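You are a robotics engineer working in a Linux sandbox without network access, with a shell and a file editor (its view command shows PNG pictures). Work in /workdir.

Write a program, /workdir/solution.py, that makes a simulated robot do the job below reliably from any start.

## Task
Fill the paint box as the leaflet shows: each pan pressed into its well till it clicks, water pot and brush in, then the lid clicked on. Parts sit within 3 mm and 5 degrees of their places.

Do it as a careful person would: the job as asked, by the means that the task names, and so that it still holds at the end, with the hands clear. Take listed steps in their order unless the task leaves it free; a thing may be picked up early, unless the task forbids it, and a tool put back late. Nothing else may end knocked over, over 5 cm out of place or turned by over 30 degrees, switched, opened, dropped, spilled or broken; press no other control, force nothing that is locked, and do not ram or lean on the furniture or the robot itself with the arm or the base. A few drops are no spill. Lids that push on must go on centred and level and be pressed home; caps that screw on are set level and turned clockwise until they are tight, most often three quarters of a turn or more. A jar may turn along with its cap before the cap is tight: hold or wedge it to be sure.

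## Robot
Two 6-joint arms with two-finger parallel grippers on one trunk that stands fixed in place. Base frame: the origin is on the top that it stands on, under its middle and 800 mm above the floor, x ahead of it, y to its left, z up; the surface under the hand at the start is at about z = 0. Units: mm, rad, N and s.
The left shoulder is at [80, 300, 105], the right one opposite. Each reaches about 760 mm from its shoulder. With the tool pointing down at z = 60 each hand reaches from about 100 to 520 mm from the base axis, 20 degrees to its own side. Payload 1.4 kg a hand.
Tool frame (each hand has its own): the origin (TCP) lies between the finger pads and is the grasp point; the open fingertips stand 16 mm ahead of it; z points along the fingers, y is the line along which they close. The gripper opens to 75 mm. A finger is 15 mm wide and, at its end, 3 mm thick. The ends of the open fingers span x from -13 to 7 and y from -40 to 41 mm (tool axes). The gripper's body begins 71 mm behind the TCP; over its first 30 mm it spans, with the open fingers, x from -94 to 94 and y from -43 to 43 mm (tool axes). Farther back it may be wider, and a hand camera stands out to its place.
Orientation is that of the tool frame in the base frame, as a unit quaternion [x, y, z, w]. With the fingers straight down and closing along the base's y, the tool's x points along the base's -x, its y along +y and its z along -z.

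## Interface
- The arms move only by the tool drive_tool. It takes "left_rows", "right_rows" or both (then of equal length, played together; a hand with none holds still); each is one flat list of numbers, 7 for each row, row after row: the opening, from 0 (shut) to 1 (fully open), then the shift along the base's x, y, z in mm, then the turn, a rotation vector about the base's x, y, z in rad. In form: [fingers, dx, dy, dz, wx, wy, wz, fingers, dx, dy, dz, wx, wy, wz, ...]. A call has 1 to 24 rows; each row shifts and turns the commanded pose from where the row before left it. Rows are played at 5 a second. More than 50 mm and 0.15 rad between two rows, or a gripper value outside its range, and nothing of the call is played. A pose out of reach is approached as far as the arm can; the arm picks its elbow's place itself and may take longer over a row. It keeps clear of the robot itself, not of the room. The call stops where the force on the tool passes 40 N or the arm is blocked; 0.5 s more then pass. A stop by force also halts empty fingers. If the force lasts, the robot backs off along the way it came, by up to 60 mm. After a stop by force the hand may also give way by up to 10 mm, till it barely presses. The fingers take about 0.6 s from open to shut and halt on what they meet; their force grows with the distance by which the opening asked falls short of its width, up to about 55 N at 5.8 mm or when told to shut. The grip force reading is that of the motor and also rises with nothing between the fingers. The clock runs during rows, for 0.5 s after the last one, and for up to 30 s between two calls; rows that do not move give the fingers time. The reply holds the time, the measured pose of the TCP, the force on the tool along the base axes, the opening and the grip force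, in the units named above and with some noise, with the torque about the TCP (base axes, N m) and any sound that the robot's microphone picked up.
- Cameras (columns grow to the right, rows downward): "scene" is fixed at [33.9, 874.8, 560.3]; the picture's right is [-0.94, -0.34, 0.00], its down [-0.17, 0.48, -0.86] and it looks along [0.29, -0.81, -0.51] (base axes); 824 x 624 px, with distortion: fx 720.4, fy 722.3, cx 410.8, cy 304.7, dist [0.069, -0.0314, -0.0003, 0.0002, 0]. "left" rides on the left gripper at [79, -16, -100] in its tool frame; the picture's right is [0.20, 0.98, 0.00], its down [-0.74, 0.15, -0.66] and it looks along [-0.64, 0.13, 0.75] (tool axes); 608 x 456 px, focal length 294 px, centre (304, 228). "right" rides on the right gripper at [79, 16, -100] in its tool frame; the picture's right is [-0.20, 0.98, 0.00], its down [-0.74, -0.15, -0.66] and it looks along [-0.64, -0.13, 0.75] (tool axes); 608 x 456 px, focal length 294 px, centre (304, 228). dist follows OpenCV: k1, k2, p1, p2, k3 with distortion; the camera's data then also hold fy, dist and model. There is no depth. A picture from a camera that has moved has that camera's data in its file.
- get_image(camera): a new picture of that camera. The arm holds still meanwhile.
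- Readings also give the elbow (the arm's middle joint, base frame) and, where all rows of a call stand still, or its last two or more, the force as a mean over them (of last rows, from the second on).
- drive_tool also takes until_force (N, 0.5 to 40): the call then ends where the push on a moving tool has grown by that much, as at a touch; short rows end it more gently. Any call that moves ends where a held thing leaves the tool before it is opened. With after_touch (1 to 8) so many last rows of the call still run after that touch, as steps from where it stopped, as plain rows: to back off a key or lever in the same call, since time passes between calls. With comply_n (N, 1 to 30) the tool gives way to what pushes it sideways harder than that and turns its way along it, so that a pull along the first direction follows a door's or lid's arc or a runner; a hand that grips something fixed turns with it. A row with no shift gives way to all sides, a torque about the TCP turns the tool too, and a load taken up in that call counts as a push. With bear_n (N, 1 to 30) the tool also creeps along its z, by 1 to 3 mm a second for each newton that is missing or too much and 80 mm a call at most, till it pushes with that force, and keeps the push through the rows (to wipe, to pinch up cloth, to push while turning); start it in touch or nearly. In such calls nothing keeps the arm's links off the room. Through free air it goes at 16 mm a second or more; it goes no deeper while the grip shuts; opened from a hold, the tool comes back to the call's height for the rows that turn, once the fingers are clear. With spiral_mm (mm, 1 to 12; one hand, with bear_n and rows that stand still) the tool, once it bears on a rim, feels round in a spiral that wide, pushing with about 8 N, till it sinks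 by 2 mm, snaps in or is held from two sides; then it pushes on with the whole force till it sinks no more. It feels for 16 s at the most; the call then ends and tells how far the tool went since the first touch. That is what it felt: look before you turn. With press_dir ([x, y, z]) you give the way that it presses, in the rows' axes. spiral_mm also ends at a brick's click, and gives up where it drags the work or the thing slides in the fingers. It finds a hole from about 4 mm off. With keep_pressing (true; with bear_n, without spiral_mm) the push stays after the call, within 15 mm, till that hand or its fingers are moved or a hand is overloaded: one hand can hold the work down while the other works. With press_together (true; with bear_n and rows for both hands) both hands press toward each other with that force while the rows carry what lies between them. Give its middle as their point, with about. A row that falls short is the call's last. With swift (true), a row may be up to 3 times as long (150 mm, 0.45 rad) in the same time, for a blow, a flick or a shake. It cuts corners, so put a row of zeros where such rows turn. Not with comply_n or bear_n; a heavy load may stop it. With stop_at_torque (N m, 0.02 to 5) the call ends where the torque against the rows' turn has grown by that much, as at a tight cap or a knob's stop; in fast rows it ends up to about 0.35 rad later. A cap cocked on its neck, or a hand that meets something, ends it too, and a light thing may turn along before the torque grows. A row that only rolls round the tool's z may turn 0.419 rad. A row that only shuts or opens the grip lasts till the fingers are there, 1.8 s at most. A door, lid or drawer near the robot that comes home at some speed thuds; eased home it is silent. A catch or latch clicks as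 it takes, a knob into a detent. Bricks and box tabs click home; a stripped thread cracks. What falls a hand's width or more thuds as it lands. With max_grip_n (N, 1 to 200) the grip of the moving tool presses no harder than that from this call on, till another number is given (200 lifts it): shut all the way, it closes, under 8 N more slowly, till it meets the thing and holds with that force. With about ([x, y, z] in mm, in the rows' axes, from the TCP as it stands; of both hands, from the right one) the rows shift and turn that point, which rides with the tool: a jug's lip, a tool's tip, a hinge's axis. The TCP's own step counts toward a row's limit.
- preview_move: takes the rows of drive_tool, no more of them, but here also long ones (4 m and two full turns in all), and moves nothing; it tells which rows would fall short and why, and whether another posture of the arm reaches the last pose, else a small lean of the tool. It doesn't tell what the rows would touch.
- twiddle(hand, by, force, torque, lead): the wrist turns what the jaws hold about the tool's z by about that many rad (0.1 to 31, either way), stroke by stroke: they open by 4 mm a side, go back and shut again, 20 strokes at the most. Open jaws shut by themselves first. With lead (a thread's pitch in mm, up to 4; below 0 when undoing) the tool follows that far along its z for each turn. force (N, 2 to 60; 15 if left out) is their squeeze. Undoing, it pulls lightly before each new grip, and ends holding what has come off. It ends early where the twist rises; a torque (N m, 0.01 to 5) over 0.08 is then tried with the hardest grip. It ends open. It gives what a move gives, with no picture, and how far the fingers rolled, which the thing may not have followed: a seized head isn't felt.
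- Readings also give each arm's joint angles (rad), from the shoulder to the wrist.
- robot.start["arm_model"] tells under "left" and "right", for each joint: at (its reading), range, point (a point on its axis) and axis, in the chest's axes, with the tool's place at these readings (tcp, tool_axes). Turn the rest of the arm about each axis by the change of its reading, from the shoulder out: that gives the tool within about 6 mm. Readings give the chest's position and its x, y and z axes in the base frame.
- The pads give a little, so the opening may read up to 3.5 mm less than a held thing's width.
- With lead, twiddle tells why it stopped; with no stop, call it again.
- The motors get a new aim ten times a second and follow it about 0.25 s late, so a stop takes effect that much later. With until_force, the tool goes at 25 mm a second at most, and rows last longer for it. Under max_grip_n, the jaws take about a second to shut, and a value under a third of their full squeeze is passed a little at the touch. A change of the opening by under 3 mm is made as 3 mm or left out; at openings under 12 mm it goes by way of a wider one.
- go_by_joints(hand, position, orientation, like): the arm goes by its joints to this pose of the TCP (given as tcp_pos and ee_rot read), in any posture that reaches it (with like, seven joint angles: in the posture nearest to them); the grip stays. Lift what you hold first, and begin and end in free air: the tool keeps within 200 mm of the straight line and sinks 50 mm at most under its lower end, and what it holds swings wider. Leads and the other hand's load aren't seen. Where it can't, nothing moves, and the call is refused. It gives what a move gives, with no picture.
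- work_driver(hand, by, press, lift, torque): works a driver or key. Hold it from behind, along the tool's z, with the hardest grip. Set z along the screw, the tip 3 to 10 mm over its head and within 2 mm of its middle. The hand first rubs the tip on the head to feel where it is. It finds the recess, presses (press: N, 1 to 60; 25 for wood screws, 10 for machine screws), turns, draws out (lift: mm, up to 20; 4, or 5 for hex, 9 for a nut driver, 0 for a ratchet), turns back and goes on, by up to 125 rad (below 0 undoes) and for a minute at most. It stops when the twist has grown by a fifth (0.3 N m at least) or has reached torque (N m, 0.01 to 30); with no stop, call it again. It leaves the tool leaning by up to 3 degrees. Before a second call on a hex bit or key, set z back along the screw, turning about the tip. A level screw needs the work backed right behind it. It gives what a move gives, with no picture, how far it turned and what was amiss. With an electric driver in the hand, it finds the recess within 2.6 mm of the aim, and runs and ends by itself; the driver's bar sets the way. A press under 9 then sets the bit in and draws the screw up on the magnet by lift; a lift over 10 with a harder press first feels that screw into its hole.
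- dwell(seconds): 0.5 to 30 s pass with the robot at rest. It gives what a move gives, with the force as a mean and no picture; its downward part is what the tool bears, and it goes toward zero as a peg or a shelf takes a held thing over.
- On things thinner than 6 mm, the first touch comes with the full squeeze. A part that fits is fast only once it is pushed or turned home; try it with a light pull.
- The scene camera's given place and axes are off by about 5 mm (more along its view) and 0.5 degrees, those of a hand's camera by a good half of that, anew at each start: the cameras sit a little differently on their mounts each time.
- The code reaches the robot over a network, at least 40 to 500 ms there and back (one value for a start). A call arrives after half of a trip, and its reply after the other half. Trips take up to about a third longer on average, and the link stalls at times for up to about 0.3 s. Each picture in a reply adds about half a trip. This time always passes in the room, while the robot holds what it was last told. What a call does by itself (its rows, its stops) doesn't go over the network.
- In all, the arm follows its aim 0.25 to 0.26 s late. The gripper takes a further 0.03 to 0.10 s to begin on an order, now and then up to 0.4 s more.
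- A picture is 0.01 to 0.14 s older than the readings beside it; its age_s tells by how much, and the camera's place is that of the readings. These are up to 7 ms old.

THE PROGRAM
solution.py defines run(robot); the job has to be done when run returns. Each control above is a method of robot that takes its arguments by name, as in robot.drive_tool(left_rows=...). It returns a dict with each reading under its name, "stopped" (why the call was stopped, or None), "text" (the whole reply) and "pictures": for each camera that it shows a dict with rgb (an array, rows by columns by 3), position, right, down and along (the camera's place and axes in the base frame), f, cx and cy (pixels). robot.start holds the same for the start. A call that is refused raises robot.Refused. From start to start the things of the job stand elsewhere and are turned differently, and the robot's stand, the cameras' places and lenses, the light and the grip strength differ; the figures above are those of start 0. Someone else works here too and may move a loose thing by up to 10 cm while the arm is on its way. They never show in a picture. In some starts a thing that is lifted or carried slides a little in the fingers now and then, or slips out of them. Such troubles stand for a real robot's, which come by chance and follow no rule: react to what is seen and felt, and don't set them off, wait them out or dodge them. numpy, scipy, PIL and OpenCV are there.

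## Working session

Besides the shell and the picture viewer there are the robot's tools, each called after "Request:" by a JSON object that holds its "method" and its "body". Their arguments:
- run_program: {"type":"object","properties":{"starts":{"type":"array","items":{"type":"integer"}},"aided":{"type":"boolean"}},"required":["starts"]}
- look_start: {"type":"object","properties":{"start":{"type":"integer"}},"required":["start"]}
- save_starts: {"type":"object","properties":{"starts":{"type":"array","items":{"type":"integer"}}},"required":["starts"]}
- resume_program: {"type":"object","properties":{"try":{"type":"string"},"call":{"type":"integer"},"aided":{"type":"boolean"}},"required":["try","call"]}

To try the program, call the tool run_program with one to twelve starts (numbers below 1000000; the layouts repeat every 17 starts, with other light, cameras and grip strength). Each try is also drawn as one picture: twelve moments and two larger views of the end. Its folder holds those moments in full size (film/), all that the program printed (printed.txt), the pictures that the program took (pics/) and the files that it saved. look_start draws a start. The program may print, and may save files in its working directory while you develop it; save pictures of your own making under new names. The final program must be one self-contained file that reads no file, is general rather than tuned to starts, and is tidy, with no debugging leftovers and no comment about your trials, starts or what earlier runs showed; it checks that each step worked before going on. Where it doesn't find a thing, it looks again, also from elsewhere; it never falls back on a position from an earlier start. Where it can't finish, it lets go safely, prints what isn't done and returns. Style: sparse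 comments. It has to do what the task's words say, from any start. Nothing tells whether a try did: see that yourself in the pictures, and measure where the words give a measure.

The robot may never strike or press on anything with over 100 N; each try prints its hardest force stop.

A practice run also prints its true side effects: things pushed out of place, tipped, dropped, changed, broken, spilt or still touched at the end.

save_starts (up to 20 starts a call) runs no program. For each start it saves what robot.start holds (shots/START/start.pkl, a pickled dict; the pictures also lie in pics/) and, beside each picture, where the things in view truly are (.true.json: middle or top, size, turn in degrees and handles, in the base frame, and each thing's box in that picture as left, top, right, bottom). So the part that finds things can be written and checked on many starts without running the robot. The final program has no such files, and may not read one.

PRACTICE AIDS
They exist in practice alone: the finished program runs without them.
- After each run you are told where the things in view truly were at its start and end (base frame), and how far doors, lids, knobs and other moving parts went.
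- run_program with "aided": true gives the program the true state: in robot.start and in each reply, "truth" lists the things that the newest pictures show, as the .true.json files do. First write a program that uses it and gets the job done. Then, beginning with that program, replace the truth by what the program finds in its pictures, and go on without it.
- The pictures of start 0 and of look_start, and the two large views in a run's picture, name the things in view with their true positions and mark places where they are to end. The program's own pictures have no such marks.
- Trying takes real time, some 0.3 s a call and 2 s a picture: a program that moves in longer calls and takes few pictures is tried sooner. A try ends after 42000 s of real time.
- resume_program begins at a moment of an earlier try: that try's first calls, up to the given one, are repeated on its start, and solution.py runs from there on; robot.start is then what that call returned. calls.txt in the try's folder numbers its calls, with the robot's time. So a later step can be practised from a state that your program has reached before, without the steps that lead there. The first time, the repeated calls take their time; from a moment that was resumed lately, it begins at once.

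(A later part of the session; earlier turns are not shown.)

```bash
cd /workdir && cat src/e_things.py
```

```text
class Part:
    """A convex piece of a thing: the hull of some points, grown by a radius."""

    def __init__(self, paint, points, radius=0.0):
        self.paint, self.points, self.radius = paint, np.asarray(points, float), radius
        self.low, self.high = self.points.min(0) - radius, self.points.max(0) + radius
        self.middle = self.points.mean(0)
        self.hull = self.points + np.sign(self.points - self.middle) * 0.8 * radius

    def outline(self, view, T, spacing=3.0):
        """Points, tangents and normals round the silhouette, in the thing's frame."""
        uv = view.project(apply(T, self.points))
        hull = cv2.convexHull(uv.astype(np.float32), returnPoints=False)[:, 0]
        a, b = self.points[hull], self.points[np.roll(hull, -1)]
        m = unit(np.cross(b - a, a - apply(inv(T), view.eye)))
        m *= np.sign(((a - self.middle) * m).sum(1))[:, None]
        length = norm(uv[np.roll(hull, -1)] - uv[hull])
        ends = np.cumsum(length)
        count = int(np.clip(ends[-1] / spacing, 16, 200))
        s = (np.arange(count) + 0.5) * ends[-1] / count
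        k = np.minimum(np.searchsorted(ends, s), len(ends) - 1)
        f = 1 - (ends[k] - s) / np.maximum(length[k], 1e-6)
        return a[k] + (b - a)[k] * f[:, None] + self.radius * m[k], unit(b - a)[k], m[k]


def lathe(*rings):
    return np.vstack([ring(radius, z, 20) for radius, z in rings])


def leanings(degrees, count):
    return [turn((np.cos(a), np.sin(a), 0), degrees) for a in np.arange(count) * 2 * np.pi / count]


def grasps(frames, pitches, tip):
    """Tool poses that close along each frame's y, pitched about it, with the fingers reaching down to tip."""
    return products(frames, [pose((0, 0, tip + 7.5 * abs(np.sin(np.radians(a))))) @ turn(EY, a) @ DOWN @ pose((2, 0, -15))
                             for a in pitches])


Sighting = collections.namedtuple("Sighting", "T mark edges eye")  # the mark runs from 0 to 1


class Thing:
    """Something to be put into the box: how it looks and how it is handled. In its place its z points up."""

    parts, creases, stack = (), None, 2  # the first part is searched for; they are stacked along that axis
    glossy, sheen = False, 0.0  # whether its sides mirror their surroundings; how much of its colour gleams hide
    tone, sway, slight = (0, 2), 12, 11  # its brightness; how far a guess may be off; a tilt that counts as none
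    height = 5.0  # of the first part over the board, as a first guess
    aim, distance = np.zeros(3), 55.0  # what to point at for a close look, and from how far
    spins = turns(EZ, (0, 180))  # turns that leave it the same
    rests = [np.eye(4)]  # ways to lie it down
    lift, squeeze, clicks = 30.0, 55, True
    gives = (0, -8, 8, -18, 18)  # degrees by which it may have turned between the fingers
    faint = -np.inf  # in the fingers, what lies lower than this is hard to make out
    # The way in: the leading corner's shift outward, its height over its place, the share of the tilt,
    # the force outward and the force down, and the rows that it takes to get there.
    depth = WELL_DEPTH
    steps = ((-4, 7.5, 1, 0, 0, 0), (-4, 1.5, 1, 0, 1.5, 5), (-3, 1.5, 1, 3, 0, 2), (0.5, 1.5, 1, 3, 0, 8),
             (0.5, 1, 1, 3, 2.5, 2), (0.5, 0, 0, 3, 3, 12), (0, 0, 0, 0, 4, 3), (0, 0, 0, 0, 0, 2))
    stir = 25.0  # degrees by which the outward force swings, so that friction on one wall cannot hold the corner
    play = (3, 5)  # how freely it is fitted when its place in the box is checked
    allowed = (2.8, 2.8, 3.8, 5.5)  # how far off its place it may then seem: along its axes, and turned

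    def __init__(self, name, seat, seats=None):
        self.name, self.seat = name, seat
        self.seats = seat @ (self.spins if seats is None else seats)
        self.hull = np.vstack([part.hull for part in self.parts])
        self.leads, self.seated, self.clicked = [], False, False
        self.failures = np.zeros((2, 1)) + self.dislikes()

    def dislikes(self):
        """Costs of the grasps that give a poor view of the thing in the fingers."""
        return np.zeros(len(self.grasps))

    def like(self, T, other):
        """Of the poses that look the same as T, the one nearest to another."""
        options = T @ self.spins
        return options[(options[:, :3, :3] * other[:3, :3]).sum((1, 2)).argmax()]

    def shell(self):
        return self.hull

    def bottom(self, T):
        return apply(T, self.shell())[:, 2].min()

    def room(self, X):
        return box_distance(X, self.half)

    def width(self, g):
        return np.ptp(self.hull @ self.grasps[g, :3, 1])

    def ordered(self, view, T):
        eye = apply(inv(T), view.eye)
        return sorted(self.parts, key=lambda part: np.maximum(part.low - eye, eye - part.high)[self.stack])

    def edges(self, view, T):
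        """The edges in view, as (the paint inside them, points, tangents, normals)."""
        found, covers = [], []
        for part in self.ordered(view, T):
            P, t, m = part.outline(view, T)
            uv = view.project(apply(T, P))
            keep = np.all([depth_in(cover, uv) < -0.7 for cover in covers] + [np.ones(len(P), bool)], 0)
            found.append((None if self.glossy or part.paint == "white" else part.paint, P[keep], t[keep], m[keep]))
            covers.append(uv)
        if self.faces(view, T):
            P, t, m = self.creases.outline(view, T)
            keep = depth_in(covers[0], view.project(apply(T, P))) > 2.2
            found.append((self.creases.paint, P[keep], t[keep], m[keep]))
        return [edges for edges in found if len(edges[1])]

    def faces(self, view, T):
        return self.creases is not None and apply(inv(T), view.eye)[2] > self.creases.high[2] + 25

    def cover(self, view, T):
        """How the picture's colours agree with a pose: sum, count, and the pixels of the first part."""
        parts = self.ordered(view, T)[::-1]
        hulls = [view.project(apply(T, part.hull)) for part in parts]
        low = np.maximum(np.vstack(hulls).min(0), 0).astype(int)
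        high = np.minimum(np.vstack(hulls).max(0) + 2, view.hidden.shape[::-1]).astype(int)
        if (high <= low).any():
            return 0.0, 0, np.zeros((0, 2), int)
        patch = np.s_[low[1]:high[1], low[0]:high[0]]
        labels = np.zeros(view.hidden[patch].shape, np.uint8)
        for part, uv in zip(parts, hulls):
            cv2.fillConvexPoly(labels, cv2.convexHull(np.round(np.clip(uv - low, -3000, 3000) * 8).astype(np.int32)),
                               1 + self.parts.index(part), shift=3)
        labels[view.hidden[patch] > 0] = 0
        total = sum((2 * view.paint(part.paint)[patch][labels == i + 1] - 1).sum() for i, part in enumerate(self.parts))
        return float(total), int((labels > 0).sum()), np.argwhere(labels == 1)[:, ::-1] + low

    def painted(self, view, T):
        """How much of the first part has its colour."""
        own = self.cover(view, T)[2]
        return view.paint(self.parts[0].paint)[own[:, 1], own[:, 0]].sum() / max(len(own), 1)

    def find_edges(self, view, T, reach):
        """Edge points, where the picture has them, the way across, their weight and how clear they are."""
        steps = np.arange(-reach - 3, reach + 3.01, 0.5)
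        near = np.exp(-0.5 * (steps[6:-6] / reach) ** 2)
        rows = []
        for paint, P, t, m in self.edges(view, T):
            uv, n = view.across(apply(T, P), t @ T[:3, :3].T, m @ T[:3, :3].T)
            C, i = profiles(view.rgb, uv, n, steps), np.arange(len(P))
            strength = norm(C[:, 4:-8] - C[:, 8:-4])
            strength = strength / (strength + 25)
            if paint == "black":
                light = np.log(C.max(-1) + 20)
                strength = np.maximum(np.tanh(1.5 * (light[:, 8:-4] - light[:, 4:-8])), 0.25 * strength)
            elif paint:
                total = np.cumsum(profiles(view.paint(paint), uv, n, steps), 1)
                strength = np.maximum((2 * total[:, 6:-6] - total[:, :-12] - total[:, 12:]) / 6, 0.45 * strength)
            k = (strength * near).argmax(1)
            contrast = unit(C[i, k + 3] - C[i, k + 10])
            slope = ((C[:, :-2] - C[:, 2:]) * contrast[:, None]).sum(-1)
            found = uv + n * (steps[1] + 0.5 * crest(slope, k + 5))[:, None]
            weight = np.full(len(P), 1.0 if paint else 0.5) * view.shows(uv)
            rows.append((P, found, n, weight, ramp(strength[i, k], 0.1, 0.3)))
        return [np.concatenate(column) for column in zip(*rows)]

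    def fit(self, view, T, prior, sunk=-np.inf, shaded=False):
        """Refines a pose. What lies lower than sunk in the thing's frame is not looked for; in shade, colour counts less."""
        for reach in (6, 4, 3, 2):
            P, found, n, weight, clear = self.find_edges(view, T, reach)
            P, found, n, weight, clear = (column[P[:, 2] > sunk] for column in (P, found, n, weight, clear))
            T, r, _ = adjust(T, view, P, found, n, 1.5 * weight * clear, prior, max(0.35 * reach, 1.0))
        edges = (weight * clear * np.exp(-0.5 * (r / 0.8) ** 2)).sum()
        total, count, own = self.cover(view, T)
        if len(own) < 12:
            return Sighting(T, 0.0, 0.0, view.eye)
        value = np.percentile(view.hsv[own[:, 1], own[:, 0], 2], 70)
        colour = ramp(value - self.tone[0], -0.08, 0.04) * ramp(self.tone[1] - value, -0.08, 0.04)
        colour *= ramp(total / count + self.sheen, -0.4, 0.8)
        colour = 0.8 + 0.2 * colour if shaded else colour
        share = edges / max(weight.sum(), 1) * min(1, 1.8 * (weight > 0).mean())
        return Sighting(T, float(colour * share), float(edges * colour ** 0.5), view.eye)

    def blobs(self, view):
        """Middles of the near patches of the first part's colour that have about its size."""
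        part, found = self.parts[0], []
        size = np.sort(np.ptp(part.hull, axis=0))
        for level in (0.5, 0.85):
            mask = ((view.paint(part.paint) > level) & (view.hidden == 0)).astype(np.uint8)
            _, _, stats, middles = cv2.connectedComponentsWithStats(cv2.morphologyEx(mask, cv2.MORPH_OPEN, np.ones((3, 3))))
            for (_, _, w, h, area), uv in zip(stats[1:], middles[1:]):
                p = view.hit(uv, BOARD_TOP + self.height)
                scale = view.f[0] / ((p - view.eye) @ view.T[:3, 2])
                if (area > 25 and 0.35 * size[0] * size[1] < area / scale ** 2 < 3.5 * size[1] * size[2]
                        and max(w, h) / scale < 2.6 * size[2] and norm(p - view.eye) < 350 and 60 < p[0] < 620
                        and all(norm(uv - other) > 4 * scale for other in found)):
                    found.append(uv)
        return found

    def seed(self, view, T, p):
        """Centres a guess on a patch of colour. Gives how promising it is, and the guess."""
        own = self.cover(view, T)[2]
        T = pose(p - view.hit(own.mean(0), p[2])) @ T if len(own) else T
        return self.promise(view, T), T

    def promise(self, view, T):
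        return self.cover(view, T)[0]

    def sight(self, view, uv, ground, tries, even):
        """The best pose for a patch of colour. On even ground a thing hardly lies askew."""
        p = view.hit(uv, ground + self.height)
        seeds = [self.seed(view, pose(p) @ R @ pose(-self.parts[0].middle), p) for R in self.attitudes]
        seeds = [T for _, T in sorted(seeds, key=lambda seed: -seed[0])]
        free = [self.fit(view, T, Prior(T, (20, 20, 6), self.sway)) for T in seeds[:tries]]
        level = [T for T in seeds if lean(T) < 1][:1] + [flat(s.T[:3, 3], heading(s.T)) for s in free if lean(s.T) < self.slight]
        level = [self.fit(view, T, Prior(T, (20, 20, 6), (0.3, 0.3, 12))) for T in level[:3]]
        return max(level + [s for s in free if lean(s.T) >= self.slight], default=Sighting(None, 0.0, 0.0, view.eye),
                   key=lambda s: s.edges * (1.1 if lean(s.T) < self.slight else 1 - 0.25 * even * (abs(s.T[2, :3]).max() < 0.97)))

    def entries(self):
        """The corners that may go in first: for each its place, the way out through it, and the tilt."""
        ways = np.array([(1, 1, 0), (1, -1, 0), (-1, 1, 0), (-1, -1, 0)], float)
        return [(self.half * (u - EZ), u, np.radians(np.cross(EZ, u * self.tilts))) for u in ways]

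    def entering(self, k, shift, height, share):
        """The move, in the box's frame, from its place to a step on the k-th way in."""
        corner, way, tilt = self.entries()[k]
        return self.seat @ pose(corner + shift * way + height * EZ, spin(share * tilt)) @ pose(-corner) @ inv(self.seat)


SIDES = [np.eye(4), turn(EY, 90), turn(EY, -90), turn(EX, 90), turn(EX, -90)]


class Pan(Thing):
    half = np.array([11, 16.5, 8])
    creases = Part(None, corners((-10.35, -15.9, 7.15), (10.35, 15.9, 7.15))[::2])
    attitudes = np.vstack([products([np.eye(4)] + leanings(26, 6), turns(EZ, range(0, 180, 20))),
                           products(turns(EZ, range(0, 360, 20)), [turn(EY, 90), turn(EX, 90)]),
                           products(turns(EZ, range(0, 180, 30)), [turn(EY, 180)])])
    grasps, rests = grasps(turns(EZ, range(0, 360, 90)), range(-180, 180, 12), 0.5), SIDES
    tilts = np.array([11.5, 7.6, 0])

    def __init__(self, colour):
        self.parts = (Part(colour, corners((-8.95, -14.5, -1.2), (8.95, 14.5, 6.3)), 1.7),
                      Part("white", corners((-10.4, -15.85, -7.4), (10.4, 15.85, -2.5)), 0.5))
        self.tone = {"orange": (0.55, 2), "brown": (0, 0.55)}.get(colour, (0, 2))
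        super().__init__(colour + " pan", flat((*WELLS[colour], 8 - self.depth), 90))

    def dislikes(self):
        return 0.4 * abs(self.grasps[:, 0, 1])


class Pot(Thing):
    half = np.array([18, 18, 13.5])
    parts = (Part("teal", lathe((16.2, -12.7), (17.2, -11.7), (17.2, 12.4)), 0.7),)
    creases, glossy, sheen = Part("black", ring(16.4, 13.2, 40)), True, 0.5
    attitudes = np.array([np.eye(4)] + leanings(28, 8) + leanings(90, 16))
    height, spins = 11.0, turns(EZ, range(0, 360, 2))
    grasps, rests = grasps(turns(EZ, range(0, 360, 30)), range(-180, 180, 12), 0), SIDES
    lift, squeeze, clicks, stir = 35.0, 20, False, 0.0
    steps = np.array(Thing.steps) - np.outer((0, 2, 2, 2, 2, 1, 0, 0), np.eye(6)[1])  # its foot is rounded
    allowed = (2.5, 2.5, 3.5, 3.2)

    def __init__(self):
        super().__init__("water pot", pose((*POT_WELL, 13.5 - self.depth)), self.spins[::15])

    def room(self, X):
        return box_distance(np.stack([norm(X[..., :2]), X[..., 2]], -1), self.half[1:])

    def width(self, g):
        return 36.0

    def seed(self, view, T, p):
        """Its mouth is dark within a bright rim."""
        _, T = super().seed(view, T, p)
        total, count, _ = self.cover(view, T)
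        if not self.faces(view, T):
            return total / max(count, 1), T
        shifts = plan_grid(14, 14, 1).reshape(-1, 1, 3)
        inside, rim = (view.sample(view.hsv, apply(T, ring(radius, 13.3)) + shifts)[..., 2] + 0.05 for radius in (14.6, 17))
        score = np.minimum(np.log(rim / inside), 0.6).mean(1)
        return 3 * score.max(), pose(shifts[score.argmax(), 0]) @ T

    def entries(self):
        return [(self.half * (u - EZ), u, np.radians(16 * np.cross(EZ, u))) for u in ring(1, 0, 8)]


def along_y(*rings):
    return apply(turn(EX, -90), lathe(*rings))


class Brush(Thing):
    half, stack = np.array([6, 75, 6]), 1
    parts = (Part("gold", along_y((5.8, -45), (5.8, -25))), Part("black", along_y((5.8, -25), (5.8, 60), (3.6, 75))),
             Part("brown", along_y((0.5, -75), (3.7, -66), (5.7, -55), (5.5, -45))))
    attitudes = turns(EZ, range(0, 360, 4))
    height, distance, sway, slight, spins = 12.0, 75.0, 3, 12, turns(EY, range(0, 360, 2))
    frames = pose((0, 7, 0)) @ products(turns(EY, range(-30, 31, 10)), turns(EZ, (90, -90)))
    grasps = np.vstack([grasps(frames, range(-18, 19, 6), -4.5), grasps(frames, [0], 2)])  # the last ones for the groove
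    squeeze, clicks, stir, sheen = 25, False, 0.0, 0.45
    steps = ((-4, 6, 1, 0, 0, 0), (-4, -0.5, 1, 0, 0.6, 5), (-3, -0.5, 1, 3, 0, 2), (4, -0.5, 1, 3, 0, 10), (3, -0.5, 1, 0, 0, 2))
    gives, play, allowed = (0, -3, 3), ((3, 3, 0.1), (0.1, 0.1, 3)), (2.4, 2.9, 1, 3)

    def __init__(self):
        super().__init__("brush", pose((*GROOVE, 6 - self.depth)), turns(EY, range(-30, 31, 10)))

    def dislikes(self):
        return 1.5 * (self.grasps[:, 1, 0] > 0) + 4 * (np.arange(len(self.grasps)) >= len(self.grasps) - len(self.frames))

    def entries(self):
        return [(np.array([0, 75, -3.6]), EY, np.radians(-11 * EX))]

    def width(self, g):
        return 12.0

    def find_edges(self, view, T, reach):
        """The glossy handle's long sides tell little beside the ferrule and the ends."""
        P, found, n, weight, clear = super().find_edges(view, T, reach)
        return P, found, n, weight * np.where((P[:, 1] > -24.5) & (P[:, 1] < 74), 0.15, 1), clear

    def sight(self, view, uv, ground, tries, even):
        found = [Thing.sight(self, view, uv, ground + dz, 1, even) for dz in (0, -7, 7)[:3 if tries > 2 else 1]]
        return max(found, key=lambda s: s.edges)


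class Lid(Thing):
    """It is clear: only its knob has a colour, and its walls show as faint straight lines."""

    half = np.array([62.5, 105, 17.5])
    parts = (Part("knob", lathe((10.2, 19), (10.2, 36)), 1.5),)
    attitudes = turns(EZ, range(0, 180, 3))
    height, aim, distance, sway, slight = 45.0, 20 * EZ, 70.0, (4, 4, 6), 2.5
    grasps = grasps(turns(EZ, range(0, 360, 15)), range(-24, 25, 8), 21.5)
    lift, faint = 45.0, 17.55
    tilts, steps = np.array([3.5, 2.1, 0]), np.array(Thing.steps) * [-1, 1, 1, -0.8, 1, 1]
    gives, play, allowed = (0,), (3, 2), (2.5, 2.5, 3.5, 1.5)

    def __init__(self):
        super().__init__("lid", pose((0, 0, 17.5 - self.depth)))

    def shell(self):
        P = np.array(list(itertools.product(np.linspace(-1, 1, 7), np.linspace(-1, 1, 11), (-1, 1))))
        return P[abs(P[:, :2]).max(1) == 1] * self.half

    def room(self, X):
        return np.minimum(box_distance(X, self.half), box_distance(X - 27.5 * EZ, (12, 12, 10)))

    def width(self, g):
        return 24.0

    def wall_edges(self, view, T, reach):
        P, m = [], []
        for half, z in (((60.5, 103), -17.5), (self.half[:2], 17.5)):
            for axis, s in itertools.product((0, 1), (1, -1)):
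                for t in np.linspace(-1, 1, 5 + 3 * (1 - axis)) * (half[1 - axis] - 16):
                    m.append(s * np.eye(3)[axis])
                    P.append(m[-1] * half[axis] + t * np.eye(3)[1 - axis] + z * EZ)
        P, m = np.array(P), np.array(m)
        X, along = apply(T, P), np.cross(m, EZ) @ T[:3, :3].T
        uv, n = view.across(X, along, m @ T[:3, :3].T)
        steps = np.arange(-reach - 2, reach + 2.01, 0.5)
        p = np.log(profiles(view.rgb, uv, n, steps, 10.8).sum(2) + 30)
        slope = p[:, :-4] - p[:, 4:]
        inside = (P[:, 2] < 0) & (((view.project(X + 35 * T[:3, 2]) - uv) * n).sum(1) > 5)
        slope = np.where(inside[:, None], slope, abs(slope))
        strength = slope / (abs(slope) + 0.03)
        k = (strength[:, 2:-2] * np.exp(-0.5 * (steps[4:-4] / reach) ** 2)).argmax(1) + 2
        found = uv + n * (steps[2] + 0.5 * crest(slope, k))[:, None]
        shown = np.all([view.shows(view.project(X + t * along) + a * n) for t in (-9, 0, 9) for a in (-3, 3)], 0)
        return P, found, n, shown * np.where(inside, 3.0, 1.0), ramp(strength[np.arange(len(P)), k], 0.15, 0.5)

    def find_edges(self, view, T, reach):
        knob = super().find_edges(view, T, reach)
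        knob[3] = 0.5 * knob[3]
        return [np.concatenate(pair) for pair in zip(knob, self.wall_edges(view, T, 1.3 * reach))]

    def promise(self, view, T):
        _, _, _, weight, clear = self.wall_edges(view, T, 4)
        return weight @ (clear - 0.4)
```

```bash
cd /workdir && cat src/a_base.py src/c_view.py src/d_box.py; cat devhooks.py tr.sh tr2.sh
```

```text
"""Fills the paint box: eight pans, the water pot, the brush and the lid. Units: mm, rad, N."""
import collections
import contextlib
import itertools
import re

import cv2
import numpy as np
from scipy.spatial.transform import Rotation

EX, EY, EZ = np.eye(3)


class Trouble(Exception):
    """A step did not work."""


class Lost(Trouble):
    """A search has turned up nothing."""


def pose(p=(0, 0, 0), R=None):
    T = np.eye(4)
    T[:3, 3] = p
    if R is not None:
        T[:3, :3] = R
    return T


def spin(w):
    return Rotation.from_rotvec(w).as_matrix()


def turn(axis, degrees):
    return pose(R=spin(np.asarray(axis, float) * np.radians(degrees)))


def rotvec(R):
    return Rotation.from_matrix(R).as_rotvec()


def turns(axis, degrees):
    return np.array([turn(axis, a) for a in degrees])


def products(A, B):
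    return (np.asarray(A)[:, None] @ np.asarray(B)[None]).reshape(-1, 4, 4)


def inv(T):
    return pose(-T[:3, :3].T @ T[:3, 3], T[:3, :3].T)


def apply(T, P):
    return np.asarray(P, float) @ T[:3, :3].T + T[:3, 3]


def apply_all(poses, P):
    return np.asarray(P, float) @ poses[..., :3, :3].swapaxes(-1, -2) + poses[..., None, :3, 3]


def offset(A, B):
    """Shift and turn, in world axes, that take pose A to pose B."""
    return np.r_[B[:3, 3] - A[:3, 3], rotvec(B[:3, :3] @ A[:3, :3].T)]


def nudged(T, d):
    return pose(T[:3, 3] + d[:3], spin(d[3:]) @ T[:3, :3])


def raised(T, dz):
    return pose((0, 0, dz)) @ T


def drawn_back(T, d):
    return T @ pose((0, 0, -d))


def apart(A, B):
    """How far two poses differ, in mm and degrees."""
    d = offset(A, B)
    return np.array([norm(d[:3]), np.degrees(norm(d[3:]))])


def norm(v):
    return np.linalg.norm(v, axis=-1)


def unit(v):
    return v / np.maximum(norm(v), 1e-9)[..., None]


def heading(T):
    return np.degrees(np.arctan2(T[1, 0], T[0, 0]))


def lean(T):
    return np.degrees(np.arccos(np.clip(T[..., 2, 2], -1, 1)))


def flat(p, degrees):
    return pose(p) @ turn(EZ, degrees)


def ramp(x, low, high):
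    return np.clip((x - low) / (high - low), 0, 1)


def corners(low, high):
    return np.array(list(itertools.product(*zip(low, high))), float)


def ring(radius, z, n=24):
    a = np.arange(n) * 2 * np.pi / n
    return np.c_[radius * np.cos(a), radius * np.sin(a), np.full(n, float(z))]


def box_distance(X, half):
    d = abs(X) - half
    return norm(np.maximum(d, 0)) + np.minimum(d.max(-1), 0)


DOWN = pose(R=np.diag([-1.0, 1, -1]))  # a tool that points down, its camera on the -x side


def picture_pose(picture):
    axes = np.array([picture["right"], picture["down"], picture["along"]], float).T
    return pose(picture["position"], spin(rotvec(axes)))


# hue and its spread, least saturation, range of brightness
PAINTS = {"yellow": (58, 11, 0.33, 0.1, 2), "orange": (21, 10.5, 0.38, 0.22, 2), "red": (0, 11, 0.42, 0.08, 2),
          "pink": (-30, 19, 0.12, 0.2, 2), "purple": (268, 21, 0.28, 0.06, 2), "blue": (229, 16, 0.38, 0.06, 2),
          "green": (118, 36, 0.28, 0.06, 2), "brown": (16, 11.5, 0.27, 0.05, 0.62), "teal": (178, 24, 0.33, -1, 2),
          "gold": (44, 10, 0.55, 0.2, 2), "knob": (23, 10.5, 0.36, 0.2, 2), "black": (0, 360, -1, -1, 0.2),
          "wood": (36, 14, 0.16, 0.12, 2)}


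class View:
    """A picture with its camera's pose."""

    def __init__(self, picture, T, white=1.0):
        self.place(T)
        self.picture, self.maps = picture, {}
        self.rgb = cv2.GaussianBlur(np.asarray(picture["rgb"], np.float32), (0, 0), 0.7)
        self.hsv = cv2.cvtColor((self.rgb / white / 255).astype(np.float32), cv2.COLOR_RGB2HSV)
        self.hidden = np.zeros(self.rgb.shape[:2], np.uint8)
        self.f = np.array([picture["f"], picture.get("fy", picture["f"])])
        self.centre = np.array([picture["cx"], picture["cy"]])
        self.k = np.asarray(picture["dist"])[:2] if picture.get("dist") is not None else np.zeros(2)

    def place(self, T):
        self.T, self.eye = T, T[:3, 3]

    def paint(self, name):
        """How far each pixel has this colour, from 0 to 1."""
        if name not in self.maps:
            h, s, v = cv2.split(self.hsv)
            if name == "white":
                share = ramp(-s, -0.3, -0.17) * ramp(v / cv2.blur(v, (61, 61)).clip(0.1, 0.6), 0.3, 1.3)
            else:
                hue, spread, saturation, dark, bright = PAINTS[name]
                share = (ramp(-abs((h - hue + 180) % 360 - 180), -1.25 * spread, -0.75 * spread)
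                         * ramp(s - saturation, -0.06, 0.06) * ramp(v - dark, -0.04, 0.04) * ramp(bright - v, -0.06, 0.06))
            self.maps[name] = share.astype(np.float32)
        return self.maps[name]

    def hide(self, X, grow=2):
        """Marks what lies behind the hull of these points."""
        X = X[(X - self.eye) @ self.T[:3, 2] > 5]
        if len(X) > 2:
            hull = cv2.convexHull(np.round(np.clip(self.project(X), -3000, 3000) * 8).astype(np.int32))
            cv2.fillConvexPoly(self.hidden, hull, 1, shift=3)
            cv2.polylines(self.hidden, [hull], True, 1, 2 * grow + 1, shift=3)

    def shows(self, uv, border=3):
        h, w = self.hidden.shape
        u, v = np.round(uv[..., 0]).astype(int), np.round(uv[..., 1]).astype(int)
        inside = (u >= border) & (v >= border) & (u < w - border) & (v < h - border)
        return inside & (self.hidden[np.clip(v, 0, h - 1), np.clip(u, 0, w - 1)] == 0)

    def project(self, P):
        X = (np.asarray(P, float) - self.T[:3, 3]) @ self.T[:3, :3]
        xy = X[..., :2] / np.maximum(X[..., 2:], 1.0)
        r2 = np.minimum((xy ** 2).sum(-1, keepdims=True), 1.5)
        return xy * (1 + self.k[0] * r2 + self.k[1] * r2 * r2) * self.f + self.centre

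    def ray(self, uv):
        xy = seen = (np.asarray(uv, float) - self.centre) / self.f
        for _ in range(5):
            r2 = (xy ** 2).sum(-1, keepdims=True)
            xy = seen / (1 + self.k[0] * r2 + self.k[1] * r2 * r2)
        return unit(np.concatenate([xy, np.ones_like(xy[..., :1])], -1) @ self.T[:3, :3].T)

    def hit(self, uv, z):
        d = self.ray(uv)
        return self.T[:3, 3] + d * ((z - self.T[2, 3]) / np.minimum(d[..., 2:], -1e-3))

    def sample(self, image, P):
        """The picture's values at a grid of points in space."""
        uv = self.project(P).astype(np.float32)
        return cv2.remap(image, uv[..., 0], uv[..., 1], cv2.INTER_LINEAR)

    def across(self, X, tangent, outward):
        """Picture places of edge points, and the directions across the edge."""
        uv = self.project(X)
        t = unit(self.project(X + 0.3 * tangent) - uv)
        n = np.c_[-t[:, 1], t[:, 0]]
        return uv, n * np.where(((self.project(X + 0.3 * outward) - uv) * n).sum(1) < 0, -1, 1)[:, None]


def depth_in(polygon, uv):
    """How far points lie inside a convex polygon."""
    hull = cv2.convexHull(polygon.astype(np.float32))[:, 0]
    t = unit(np.roll(hull, -1, 0) - hull)
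    return (t[:, 0] * (uv[:, None, 1] - hull[:, 1]) - t[:, 1] * (uv[:, None, 0] - hull[:, 0])).min(1)


def profiles(image, uv, n, steps, smear=1.2):
    """The picture along lines across an edge, averaged along the edge."""
    t = np.c_[-n[:, 1], n[:, 0]]
    along = np.arange(-smear, smear + 0.01, 1.2)
    at = uv[:, None] + n[:, None] * steps[:, None] + (t * along[:, None, None])[:, :, None]
    at = at.reshape(-1, len(steps), 2).astype(np.float32)
    values = cv2.remap(image, at[..., 0], at[..., 1], cv2.INTER_LINEAR, borderMode=cv2.BORDER_REPLICATE)
    return values.reshape(len(along), len(uv), *values.shape[1:]).mean(0)


def crest(g, k, climb=2):
    """The place of each row's peak next to index k, to a fraction of a step."""
    i = np.arange(len(k))
    k = np.clip(k, 1, g.shape[1] - 2)
    for _ in range(climb):
        k = np.clip(k + (g[i, k + 1] > g[i, k]) * 1 - (g[i, k - 1] > g[i, k]) * 1, 1, g.shape[1] - 2)
    a, b, c = g[i, k - 1], g[i, k], g[i, k + 1]
    return k + np.clip(0.5 * (a - c) / np.minimum(a - 2 * b + c, -1e-6), -0.6, 0.6)


class Prior:
    """What is known of a pose beforehand: spreads (mm, degrees) along the given axes."""

    def __init__(self, T, shift, degrees, axes=np.eye(3)):
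        self.T = T
        self.W = np.kron(np.eye(2), axes.T) / np.r_[np.zeros(3) + shift, np.radians(np.zeros(3) + degrees)][:, None]

    def cost(self, T):
        return float(((self.W @ offset(self.T, T)) ** 2).sum())


def adjust(T, view, P, found, n, weight, prior, scale):
    """Moves a pose so that its edge points P fall on the edges found. Gives pose, misses and information."""
    for _ in range(4):
        X = apply(T, P)
        uv = view.project(X)
        r = ((uv - found) * n).sum(1)
        g = np.stack([((view.project(X + 0.01 * e) - uv) * n).sum(1) * 100 for e in np.eye(3)], 1)
        J = np.c_[g, np.cross(X - T[:3, 3], g)]
        w = weight / (1 + (r / scale) ** 2) ** 2
        H = J.T @ (J * w[:, None]) + prior.W.T @ prior.W
        T = nudged(T, -np.linalg.solve(H, J.T @ (w * r) + prior.W.T @ prior.W @ offset(prior.T, T)))
    return T, ((view.project(apply(T, P)) - found) * n).sum(1), H


# The paint box, measured from the middle of its top; its x is short and points from the groove to the wells.
BOX_TOP, BOARD_TOP = 28.0, 9.0
BOX_HALF = np.array([59.4, 102.0])
WELLS = {colour: (x, 80.1 - 38 * i)
         for x, row in ((32.6, ("yellow", "orange", "red", "pink")), (-16.4, ("purple", "blue", "green", "brown")))
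         for i, colour in enumerate(row)}
WELL_HALF, WELL_DEPTH = np.array([17.0, 11.5]), 6.0
POT_WELL, POT_WELL_RADIUS = (13.6, -74.9), 18.5
GROOVE, GROOVE_HALF = (-47.4, 0.1), np.array([6.6, 76.9])


def box_edges():
    """Points on the rims of the box's top, the way onto the white top from each, and whose rim it is."""
    rows = []

    def rectangle(name, middle, half, way):
        for axis, s in itertools.product((0, 1), (1, -1)):
            reach = half[1 - axis] - 1.8
            for t in np.linspace(-reach, reach, int(reach / 1.9) + 2):
                p, n = np.r_[middle, 0.0], np.zeros(3)
                p[axis] += s * half[axis]
                p[1 - axis] += t
                n[axis] = s * way
                rows.append((p, n, name))

    for colour, middle in WELLS.items():
        rectangle(colour + " pan", middle, WELL_HALF, 1)
    rectangle("brush", GROOVE, GROOVE_HALF, 1)
    rectangle("rim", (0, 0), BOX_HALF, -1)
    rows += [(np.r_[POT_WELL, 0] + POT_WELL_RADIUS * n, n, "water pot") for n in ring(1, 0, 28)]
    return tuple(np.array(column) for column in zip(*rows))


BOX_P, BOX_N, BOX_OWNER = box_edges()


def plan_grid(half_x, half_y, cell):
    return np.stack(np.meshgrid(np.arange(-half_x, half_x + 0.01, cell), np.arange(-half_y, half_y + 0.01, cell),
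                                [0.0], indexing="ij"), -1)[:, :, 0]


def box_drawing(degrees, scale, half, cell):
    """How bright the box looks from above, turned and scaled."""
    P = apply(turn(EZ, -degrees), plan_grid(*half, cell))[..., :2] / scale
    image = np.where((abs(P) < BOX_HALF).all(-1), 1.0, 0.35)
    for middle in WELLS.values():
        image[(abs(P - middle) < WELL_HALF).all(-1)] = 0.72
    image[(abs(P - GROOVE) < GROOVE_HALF).all(-1) | (norm(P - POT_WELL) < POT_WELL_RADIUS)] = 0.75
    return image.astype(np.float32)


def detail(image, valid, width):
    valid = valid.astype(np.float32)
    mean = cv2.GaussianBlur(image * valid, (0, 0), width) / np.maximum(cv2.GaussianBlur(valid, (0, 0), width), 1e-3)
    return (image - mean) * valid


def match_box(view, T, spread, angles, scales=(1.0,), cell=1.5):
    """The level box pose within so many mm of T that agrees best with the picture."""
    half = (78, 120) if max(np.abs(angles)) < 15 else (135, 135)
    seen = view.sample(view.rgb.min(2), apply(T, plan_grid(half[0] + spread, half[1] + spread, cell)))
    seen = detail(seen, seen > 40, 9 / cell)
    best = (-np.inf,)
    for a, s in itertools.product(angles, scales):
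        drawing = box_drawing(a, s, half, cell)
        _, value, _, at = cv2.minMaxLoc(cv2.matchTemplate(seen, detail(drawing, drawing > 0, 9 / cell), cv2.TM_CCORR))
        best = max(best, (value / s, a, s, at))
    _, a, s, at = best
    found = T @ flat((at[1] * cell - spread, at[0] * cell - spread, 0), a)
    return pose(view.eye + (found[:3, 3] - view.eye) / s, found[:3, :3])


def box_features(view, T, filled):
    """The edges that the picture should have against the box's white top: points, tangents and ways onto the white."""
    eye = apply(inv(T), view.eye)
    shown = ~np.isin(BOX_OWNER, [thing.name for thing in filled])
    P, m, rim = BOX_P[shown], BOX_N[shown], BOX_OWNER[shown] == "rim"
    slant = ((eye - P) * m).sum(1) / eye[2]
    P[rim & (slant < 0.45)] -= 3 * m[rim & (slant < 0.45)] + 6 * EZ  # there the ledge for the lid shows beyond the top
    P[rim & (slant < -0.03), 2] = BOARD_TOP - BOX_TOP
    rows = [(P, np.cross(m, EZ), m)]
    for thing in filled:
        if thing.name.endswith("pan"):
            P, t, m = thing.parts[0].outline(view, T @ thing.seat, 7)
            rows.append((apply(thing.seat, P[P[:, 2] > 6]), *(v[P[:, 2] > 6] @ thing.seat[:3, :3].T for v in (t, m))))
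    P, t, m = (np.concatenate(column) for column in zip(*rows))
    uv, free = view.project(apply(T, P)), np.ones(len(P), bool)
    for thing in filled:
        own = (P[:, 2] > 0) & (norm(P - thing.seat[:3, 3]) < 22)
        for part in thing.parts:
            free &= own | (depth_in(view.project(apply(T @ thing.seat, part.hull)), uv) < -3)
    free &= view.shows(uv, 4)
    return P[free], t[free], m[free]


def fit_box(view, T, filled=(), reaches=(7, 5, 3, 2, 2)):
    """Fits the box's edges. Gives the pose, the number and share of edge points that fit, and the information."""
    grey = view.rgb.min(2)
    prior = Prior(T, 15, 4)
    for reach in reaches:
        P, t, m = box_features(view, T, filled)
        if len(P) < 30:
            return T, 0, 0.0, None
        uv, n = view.across(apply(T, P), t @ T[:3, :3].T, m @ T[:3, :3].T)
        steps = np.arange(-reach - 2, reach + 2.01, 0.5)
        p = profiles(grey, uv, n, steps)
        white = np.percentile(p.max(1), 60)
        slope = p[:, 3:-1] - p[:, 1:-3]
        score = ((np.minimum(slope, 0.12 * white) + 0.1 * slope) * (p[:, 4:] > np.where(P[:, 2:] < -9, 0.25, 0.7) * white)
                 * np.exp(-0.6 * (steps[2:-2] / reach) ** 2))
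        found = uv + n * (steps[2] + 0.5 * crest(slope, score.argmax(1)))[:, None]
        ok = score.max(1) > 0.02 * white
        T, r, H = adjust(T, view, P, found, n, ok * np.where(P[:, 2] == 0, 2.0, 1.0), prior, max(0.25 * reach, 0.7))
    good = int((ok & (abs(r) < np.where(P[:, 2] == 0, 0.9, 1.4))).sum())
    return T, good, good / len(P), H


def search_box(view, filled=()):
    """Looks for the box anywhere in a picture. Gives the number of edge points that fit, and the pose."""
    middle = pose(view.hit(view.centre * (1, 0.7), BOX_TOP))
    rough = match_box(view, middle, 150, range(0, 360, 6), cell=3)
    found = [fit_box(view, match_box(view, rough @ turn(EZ, a), 15, range(-4, 5, 4), (0.93, 1, 1.07)), filled) for a in (0, 180)]
    return max(((edges * (share > 0.6), T) for T, edges, share, _ in found), key=lambda pair: pair[0])


def box_white(views, box):
    """The colour cast of a camera, from the box's white top."""
    P = apply(box, plan_grid(56, 98, 2))
    colours = np.vstack([view.sample(view.rgb, P)[view.shows(view.project(P))] for view in views])
    colours = colours[(colours.min(1) > 110) & (colours.max(1) < 245)]
    return np.median(colours / colours.mean(1, keepdims=True), 0) if len(colours) > 50 else np.ones(3)


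TIP = np.array([8.0, 38.5, 13.0])  # where the silhouette of an open finger peaks, in the tool's frame


def mount_from_tips(arm, views):
    """The camera's true place on the tool, from views with open fingers: only they are dark in all of them."""
    brightest = np.max([view.rgb.max(2) for view in views], 0)
    camera = View(views[0].picture, arm.read_mount)
    tips = TIP * [[1, -1, 1], [1, 1, 1]]
    peaks = []
    for u, v in np.round(camera.project(tips)).astype(int):
        patch = cv2.resize(brightest[v - 22:v + 36, u - 26:u + 27], None, fx=4, fy=4)
        dark, light = np.percentile(patch[150:], 10), np.percentile(patch[:100], 40)
        labels = cv2.connectedComponents((patch < (dark + light) / 2).astype(np.uint8))[1]
        if light < dark + 50 or not labels[-1].any():
            return None
        rows, columns = np.nonzero(labels == np.bincount(labels[-1][labels[-1] > 0]).argmax())
        peaks.append([u - 26.4 + columns[rows < rows.min() + 6].mean() / 4, v - 22.5 + rows.min() / 4])
    d = camera.ray(np.array(peaks))
    t = np.linalg.lstsq(np.c_[d[0], -d[1]], tips[0] - tips[1], rcond=None)[0]
    error = camera.eye + t @ d / 2 - tips.mean(0)
    if norm(t[0] * d[0] - t[1] * d[1] - tips[0] + tips[1]) > 1.3 or norm(error) > 14:
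        return None
    return pose(-error) @ arm.read_mount


class Calibration:
    """Kalman filter for both arms' joint offsets and the box's place, fed with sightings of the box."""

    def __init__(self, arms, box):
        self.arms, self.box = arms, box
        self.P = np.diag(np.r_[np.tile([0.025, 0.025, 0.025, 0.035, 0.025, 0.025], 2), 12, 12, 0.03] ** 2)

    def loosen(self):
        """The box has been touched and may have slid."""
        self.P[12:, 12:] += np.diag([2.0, 2.0, 0.015]) ** 2

    def add(self, view, seen, information):
        """Takes in a sighting; gives the best estimate of the box's pose in the terms of this arm, as it stands."""
        arm = view.arm
        relative = inv(view.T) @ seen
        T, J = arm.jacobian(view.q + arm.bias)
        seen = T @ arm.mount @ relative
        J[:3] += np.cross(J[3:].T, seen[:3, 3] - T[:3, 3]).T
        first = 6 * self.arms.index(arm)
        H = np.zeros((6, 15))
        H[:, first:first + 6], H[[0, 1, 5], [12, 13, 14]] = J, -1
        blur = 6 * np.linalg.inv(information)
        noise = blur + 0.005 ** 2 * J @ J.T + np.diag([0.3] * 3 + [1e-5] * 3)
        miss = offset(seen, self.box)
        if miss @ np.linalg.solve(H @ self.P @ H.T + noise, miss) > 30:
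            self.P[12:, 12:] += np.diag([30.0, 30.0, 0.2]) ** 2
        trust = np.linalg.inv(H @ self.P @ H.T + noise)
        relative = inv(T @ arm.mount) @ nudged(seen, blur @ trust @ miss)
        K = self.P @ H.T @ trust
        change = K @ miss
        self.P = (np.eye(15) - K @ H) @ self.P
        for i, each in enumerate(self.arms):
            each.bias = each.bias + change[6 * i:6 * i + 6]
        self.box = nudged(self.box, np.r_[change[12:14], 0, 0, 0, change[14]])
        view.place(arm.fk(view.q + arm.bias) @ arm.mount)
        return view.T @ relative



import time as _time,traceback as _tb
np.set_printoptions(precision=1,suppress=True,linewidth=200)
_out=open('trace.txt','w');_R=[None];_t0=_time.process_time();_true={}
def _p(*a):
    print(f'[{_R[0]._n} {_R[0].time:.0f}s]',*a,file=_out,flush=True)
def _T(T):return 'None' if T is None else f'{T[:3,3]} h{heading(T):.0f} l{lean(T):.0f}'
def _d(A,B):return offset(A,B)*[1,1,1,57.3,57.3,57.3]
def _tr(thing):
    k={'water pot':'little','brush':'short','lid':'paint box lid'}.get(thing.name,thing.name.split()[0]);t=[t for n,t in _R[0].truth.items() if n.startswith(k)]
    return f"true {t[0]['centre']} h{t[0]['yaw']} l{t[0]['tilt']}" if t else ''
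def _hook(cls,name,after=None,before=None):
    f=getattr(cls,name)
    def g(self,*a,**k):
        b=before(self,*a,**k) if before else None
        try:r=f(self,*a,**k)
        except Trouble as e:
            _p('  !!',name,e);raise
        if after:after(self,r,b,*a,**k)
        return r
    setattr(cls,name,g)
_hook(Bench,'explore',lambda s,r,b:[_p('box',_T(s.box),'board',_T(s.board),[(a.bias*1000,a.mount[:3,3]-a.read_mount[:3,3],a.white*100) for a in s.arms])]+[_p(' ',t.name,_T(s.where(t)),[round(x.mark,2) for x in t.leads],_tr(t)) for t in s.things])
_hook(Bench,'find',lambda s,r,b,t:_p('FOUND',t.name,_T(r),round(t.leads[0].mark,2),_tr(t)))
_hook(Bench,'notice',lambda s,r,b,v,w=None:w and _p('  notice',[(_T(x.T),round(x.mark,2),round(x.edges)) for x in w.leads if x.eye is v.eye]))
_hook(Bench,'survey',lambda s,r,b,a,j=0:_p('survey',a.side))
_hook(Bench,'sight_box',lambda s,r,b,*a,**k:_p('   box',None if r is None else _d(b,r),_fb[0]),lambda s,*a,**k:s.box)
_fb=[0];_fit_box=fit_box
def fit_box(*a,**k):
    r=_fit_box(*a,**k);_fb[0]=(r[1],round(float(r[2]),2));return r
_hook(Planner,'plan',lambda s,r,b,T:_p('plan',r[0].side,'g',r[1],'w',round(s.thing.width(r[1])),'pitch',round(180-lean(s.thing.grasps[r[1]])),'picklean',round(180-lean(T@s.thing.grasps[r[1]])),'seat' if r[2] is not None else 'put '+_T(r[3]),f'{_time.process_time()-b:.1f}s'),lambda *a:_time.process_time())
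_hook(Job,'pick',lambda s,r,b,a,t,T,g:_p(' picked gap',a.gap,'hold-nominal',_d(inv(t.grasps[g]),a.hold)))
_hook(Job,'view_load',lambda s,r,b,a:_p('  hold',_d(b,a.hold),round(a.load.fit(a.view(r.picture,r.q,r.gap),a.tool@a.hold,Prior(a.tool@a.hold,.1,.1),shaded=True).mark,2),_T(a.tool@a.hold),_tr(a.load)),lambda s,a:a.hold)
_hook(Arm,'press',lambda s,r,b,*a:_p('  press',s.touched.clicked,round(s.force),_tr(s.load) if s.load else ''))
_hook(Job,'let_go',lambda s,r,b,a,*x:_p(' let go',_tr(b)),lambda s,a,*x:[_p('  at',_d(s.bench.box@a.load.seat,a.load.like(a.tool@a.hold,s.bench.box@a.load.seat)),_tr(a.load)),a.load][1])
_hook(Job,'misfit',lambda s,r,b,t,v:_p('  misfit',r if r is None else r*[1,1,1,57.3,57.3,57.3],_tr(t)))
_hook(Job,'finish',lambda s,r,b,a,t:_p('FINISH',t.name,t.seated,'clicked',t.clicked,f'cpu {_time.process_time()-_t0:.0f}'))
_hook(Job,'enter',lambda s,r,b,a,seat,t:_p('  entered',r,t,_d(s.bench.box@a.load.seat,a.load.like(a.tool@a.hold,s.bench.box@a.load.seat)),_tr(a.load)))
_hook(Bench,'find_box',lambda s,r,b,a:_p('  refound box',_T(r)))
for _n in('insert','put_down','push_home','recover','set_aside'):_hook(Job,_n,None,lambda s,*a,_n=_n:_p(' >',_n))
CUT=200
class _Cut(BaseException):pass
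class _Log:
    def __init__(s,r,dump=True):
        import pickle;s._pk=pickle
        s._r=r;s.start=r.start;s.Refused=r.Refused;s._n=0;s.time=0;s.truth={t['name']:t for t in r.start.get('truth') or []}
        s._f=open('log.pkl','wb') if dump else None;s._dump('start',{},r.start)
    def _dump(s,*e):
        if s._f:s._pk.dump(e,s._f);s._f.flush()
    def __getattr__(s,name):
        fn=getattr(s._r,name)
        def call(**k):
            if name=='get_image':
                s._pics=s.__dict__.get('_pics',0)+1
                if s._pics>CUT:raise _Cut
            r=fn(**k);s._n+=1;s._dump(name,k,r);s.time=r.get('time',s.time)
            s.truth.update({t['name']:t for t in r.get('truth') or []})
            h=[l for l in r['text'].split('\n') if 'heard' in l]
            if h or r.get('stopped'):_p('   *',h,r.get('stopped'),[r.get(x+'_force') for x in('left','right')])
            return r
        return call
_run=run
def run(robot,dump=True):
    _R[0]=_Log(robot,dump)
    try:_run(_R[0])
    except _Cut:_p('CUT OFF');print('cut off')
    except Exception:_p(_tb.format_exc());raise
    _p('end cpu',round(_time.process_time()-_t0),'pics',_R[0].__dict__.get('_pics'))
#!/bin/bash
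# tr.sh RUN_START : short trace
grep -v -e "   box \[" -e "  hold " -e "  notice" -e "> insert" -e " let go" -e "   at " -e "  picked" -e "heard: snap" /workdir/runs/$1/trace.txt | sed -n '/\] box /,$p' | grep -v "^\[[0-9]* [0-9]*s\]   [a-z]* pan \[" | cut -c1-${2:-170}
#!/bin/bash
# tr2.sh RUN_START : only the unusual
for r in "$@"; do echo "== $r"; grep -e "!!" -e "entered False" -e "> push_home" -e "> recover" -e "> set_aside" -e "pop" -e "FINISH.* False" -e "refound" -e "put " -e "survey" -e "misfit None" -e "end cpu" -e CUT -e Error -e "press False" -e "] \*" /workdir/runs/$r/trace.txt | tail -n +3 | cut -c1-150; done
```

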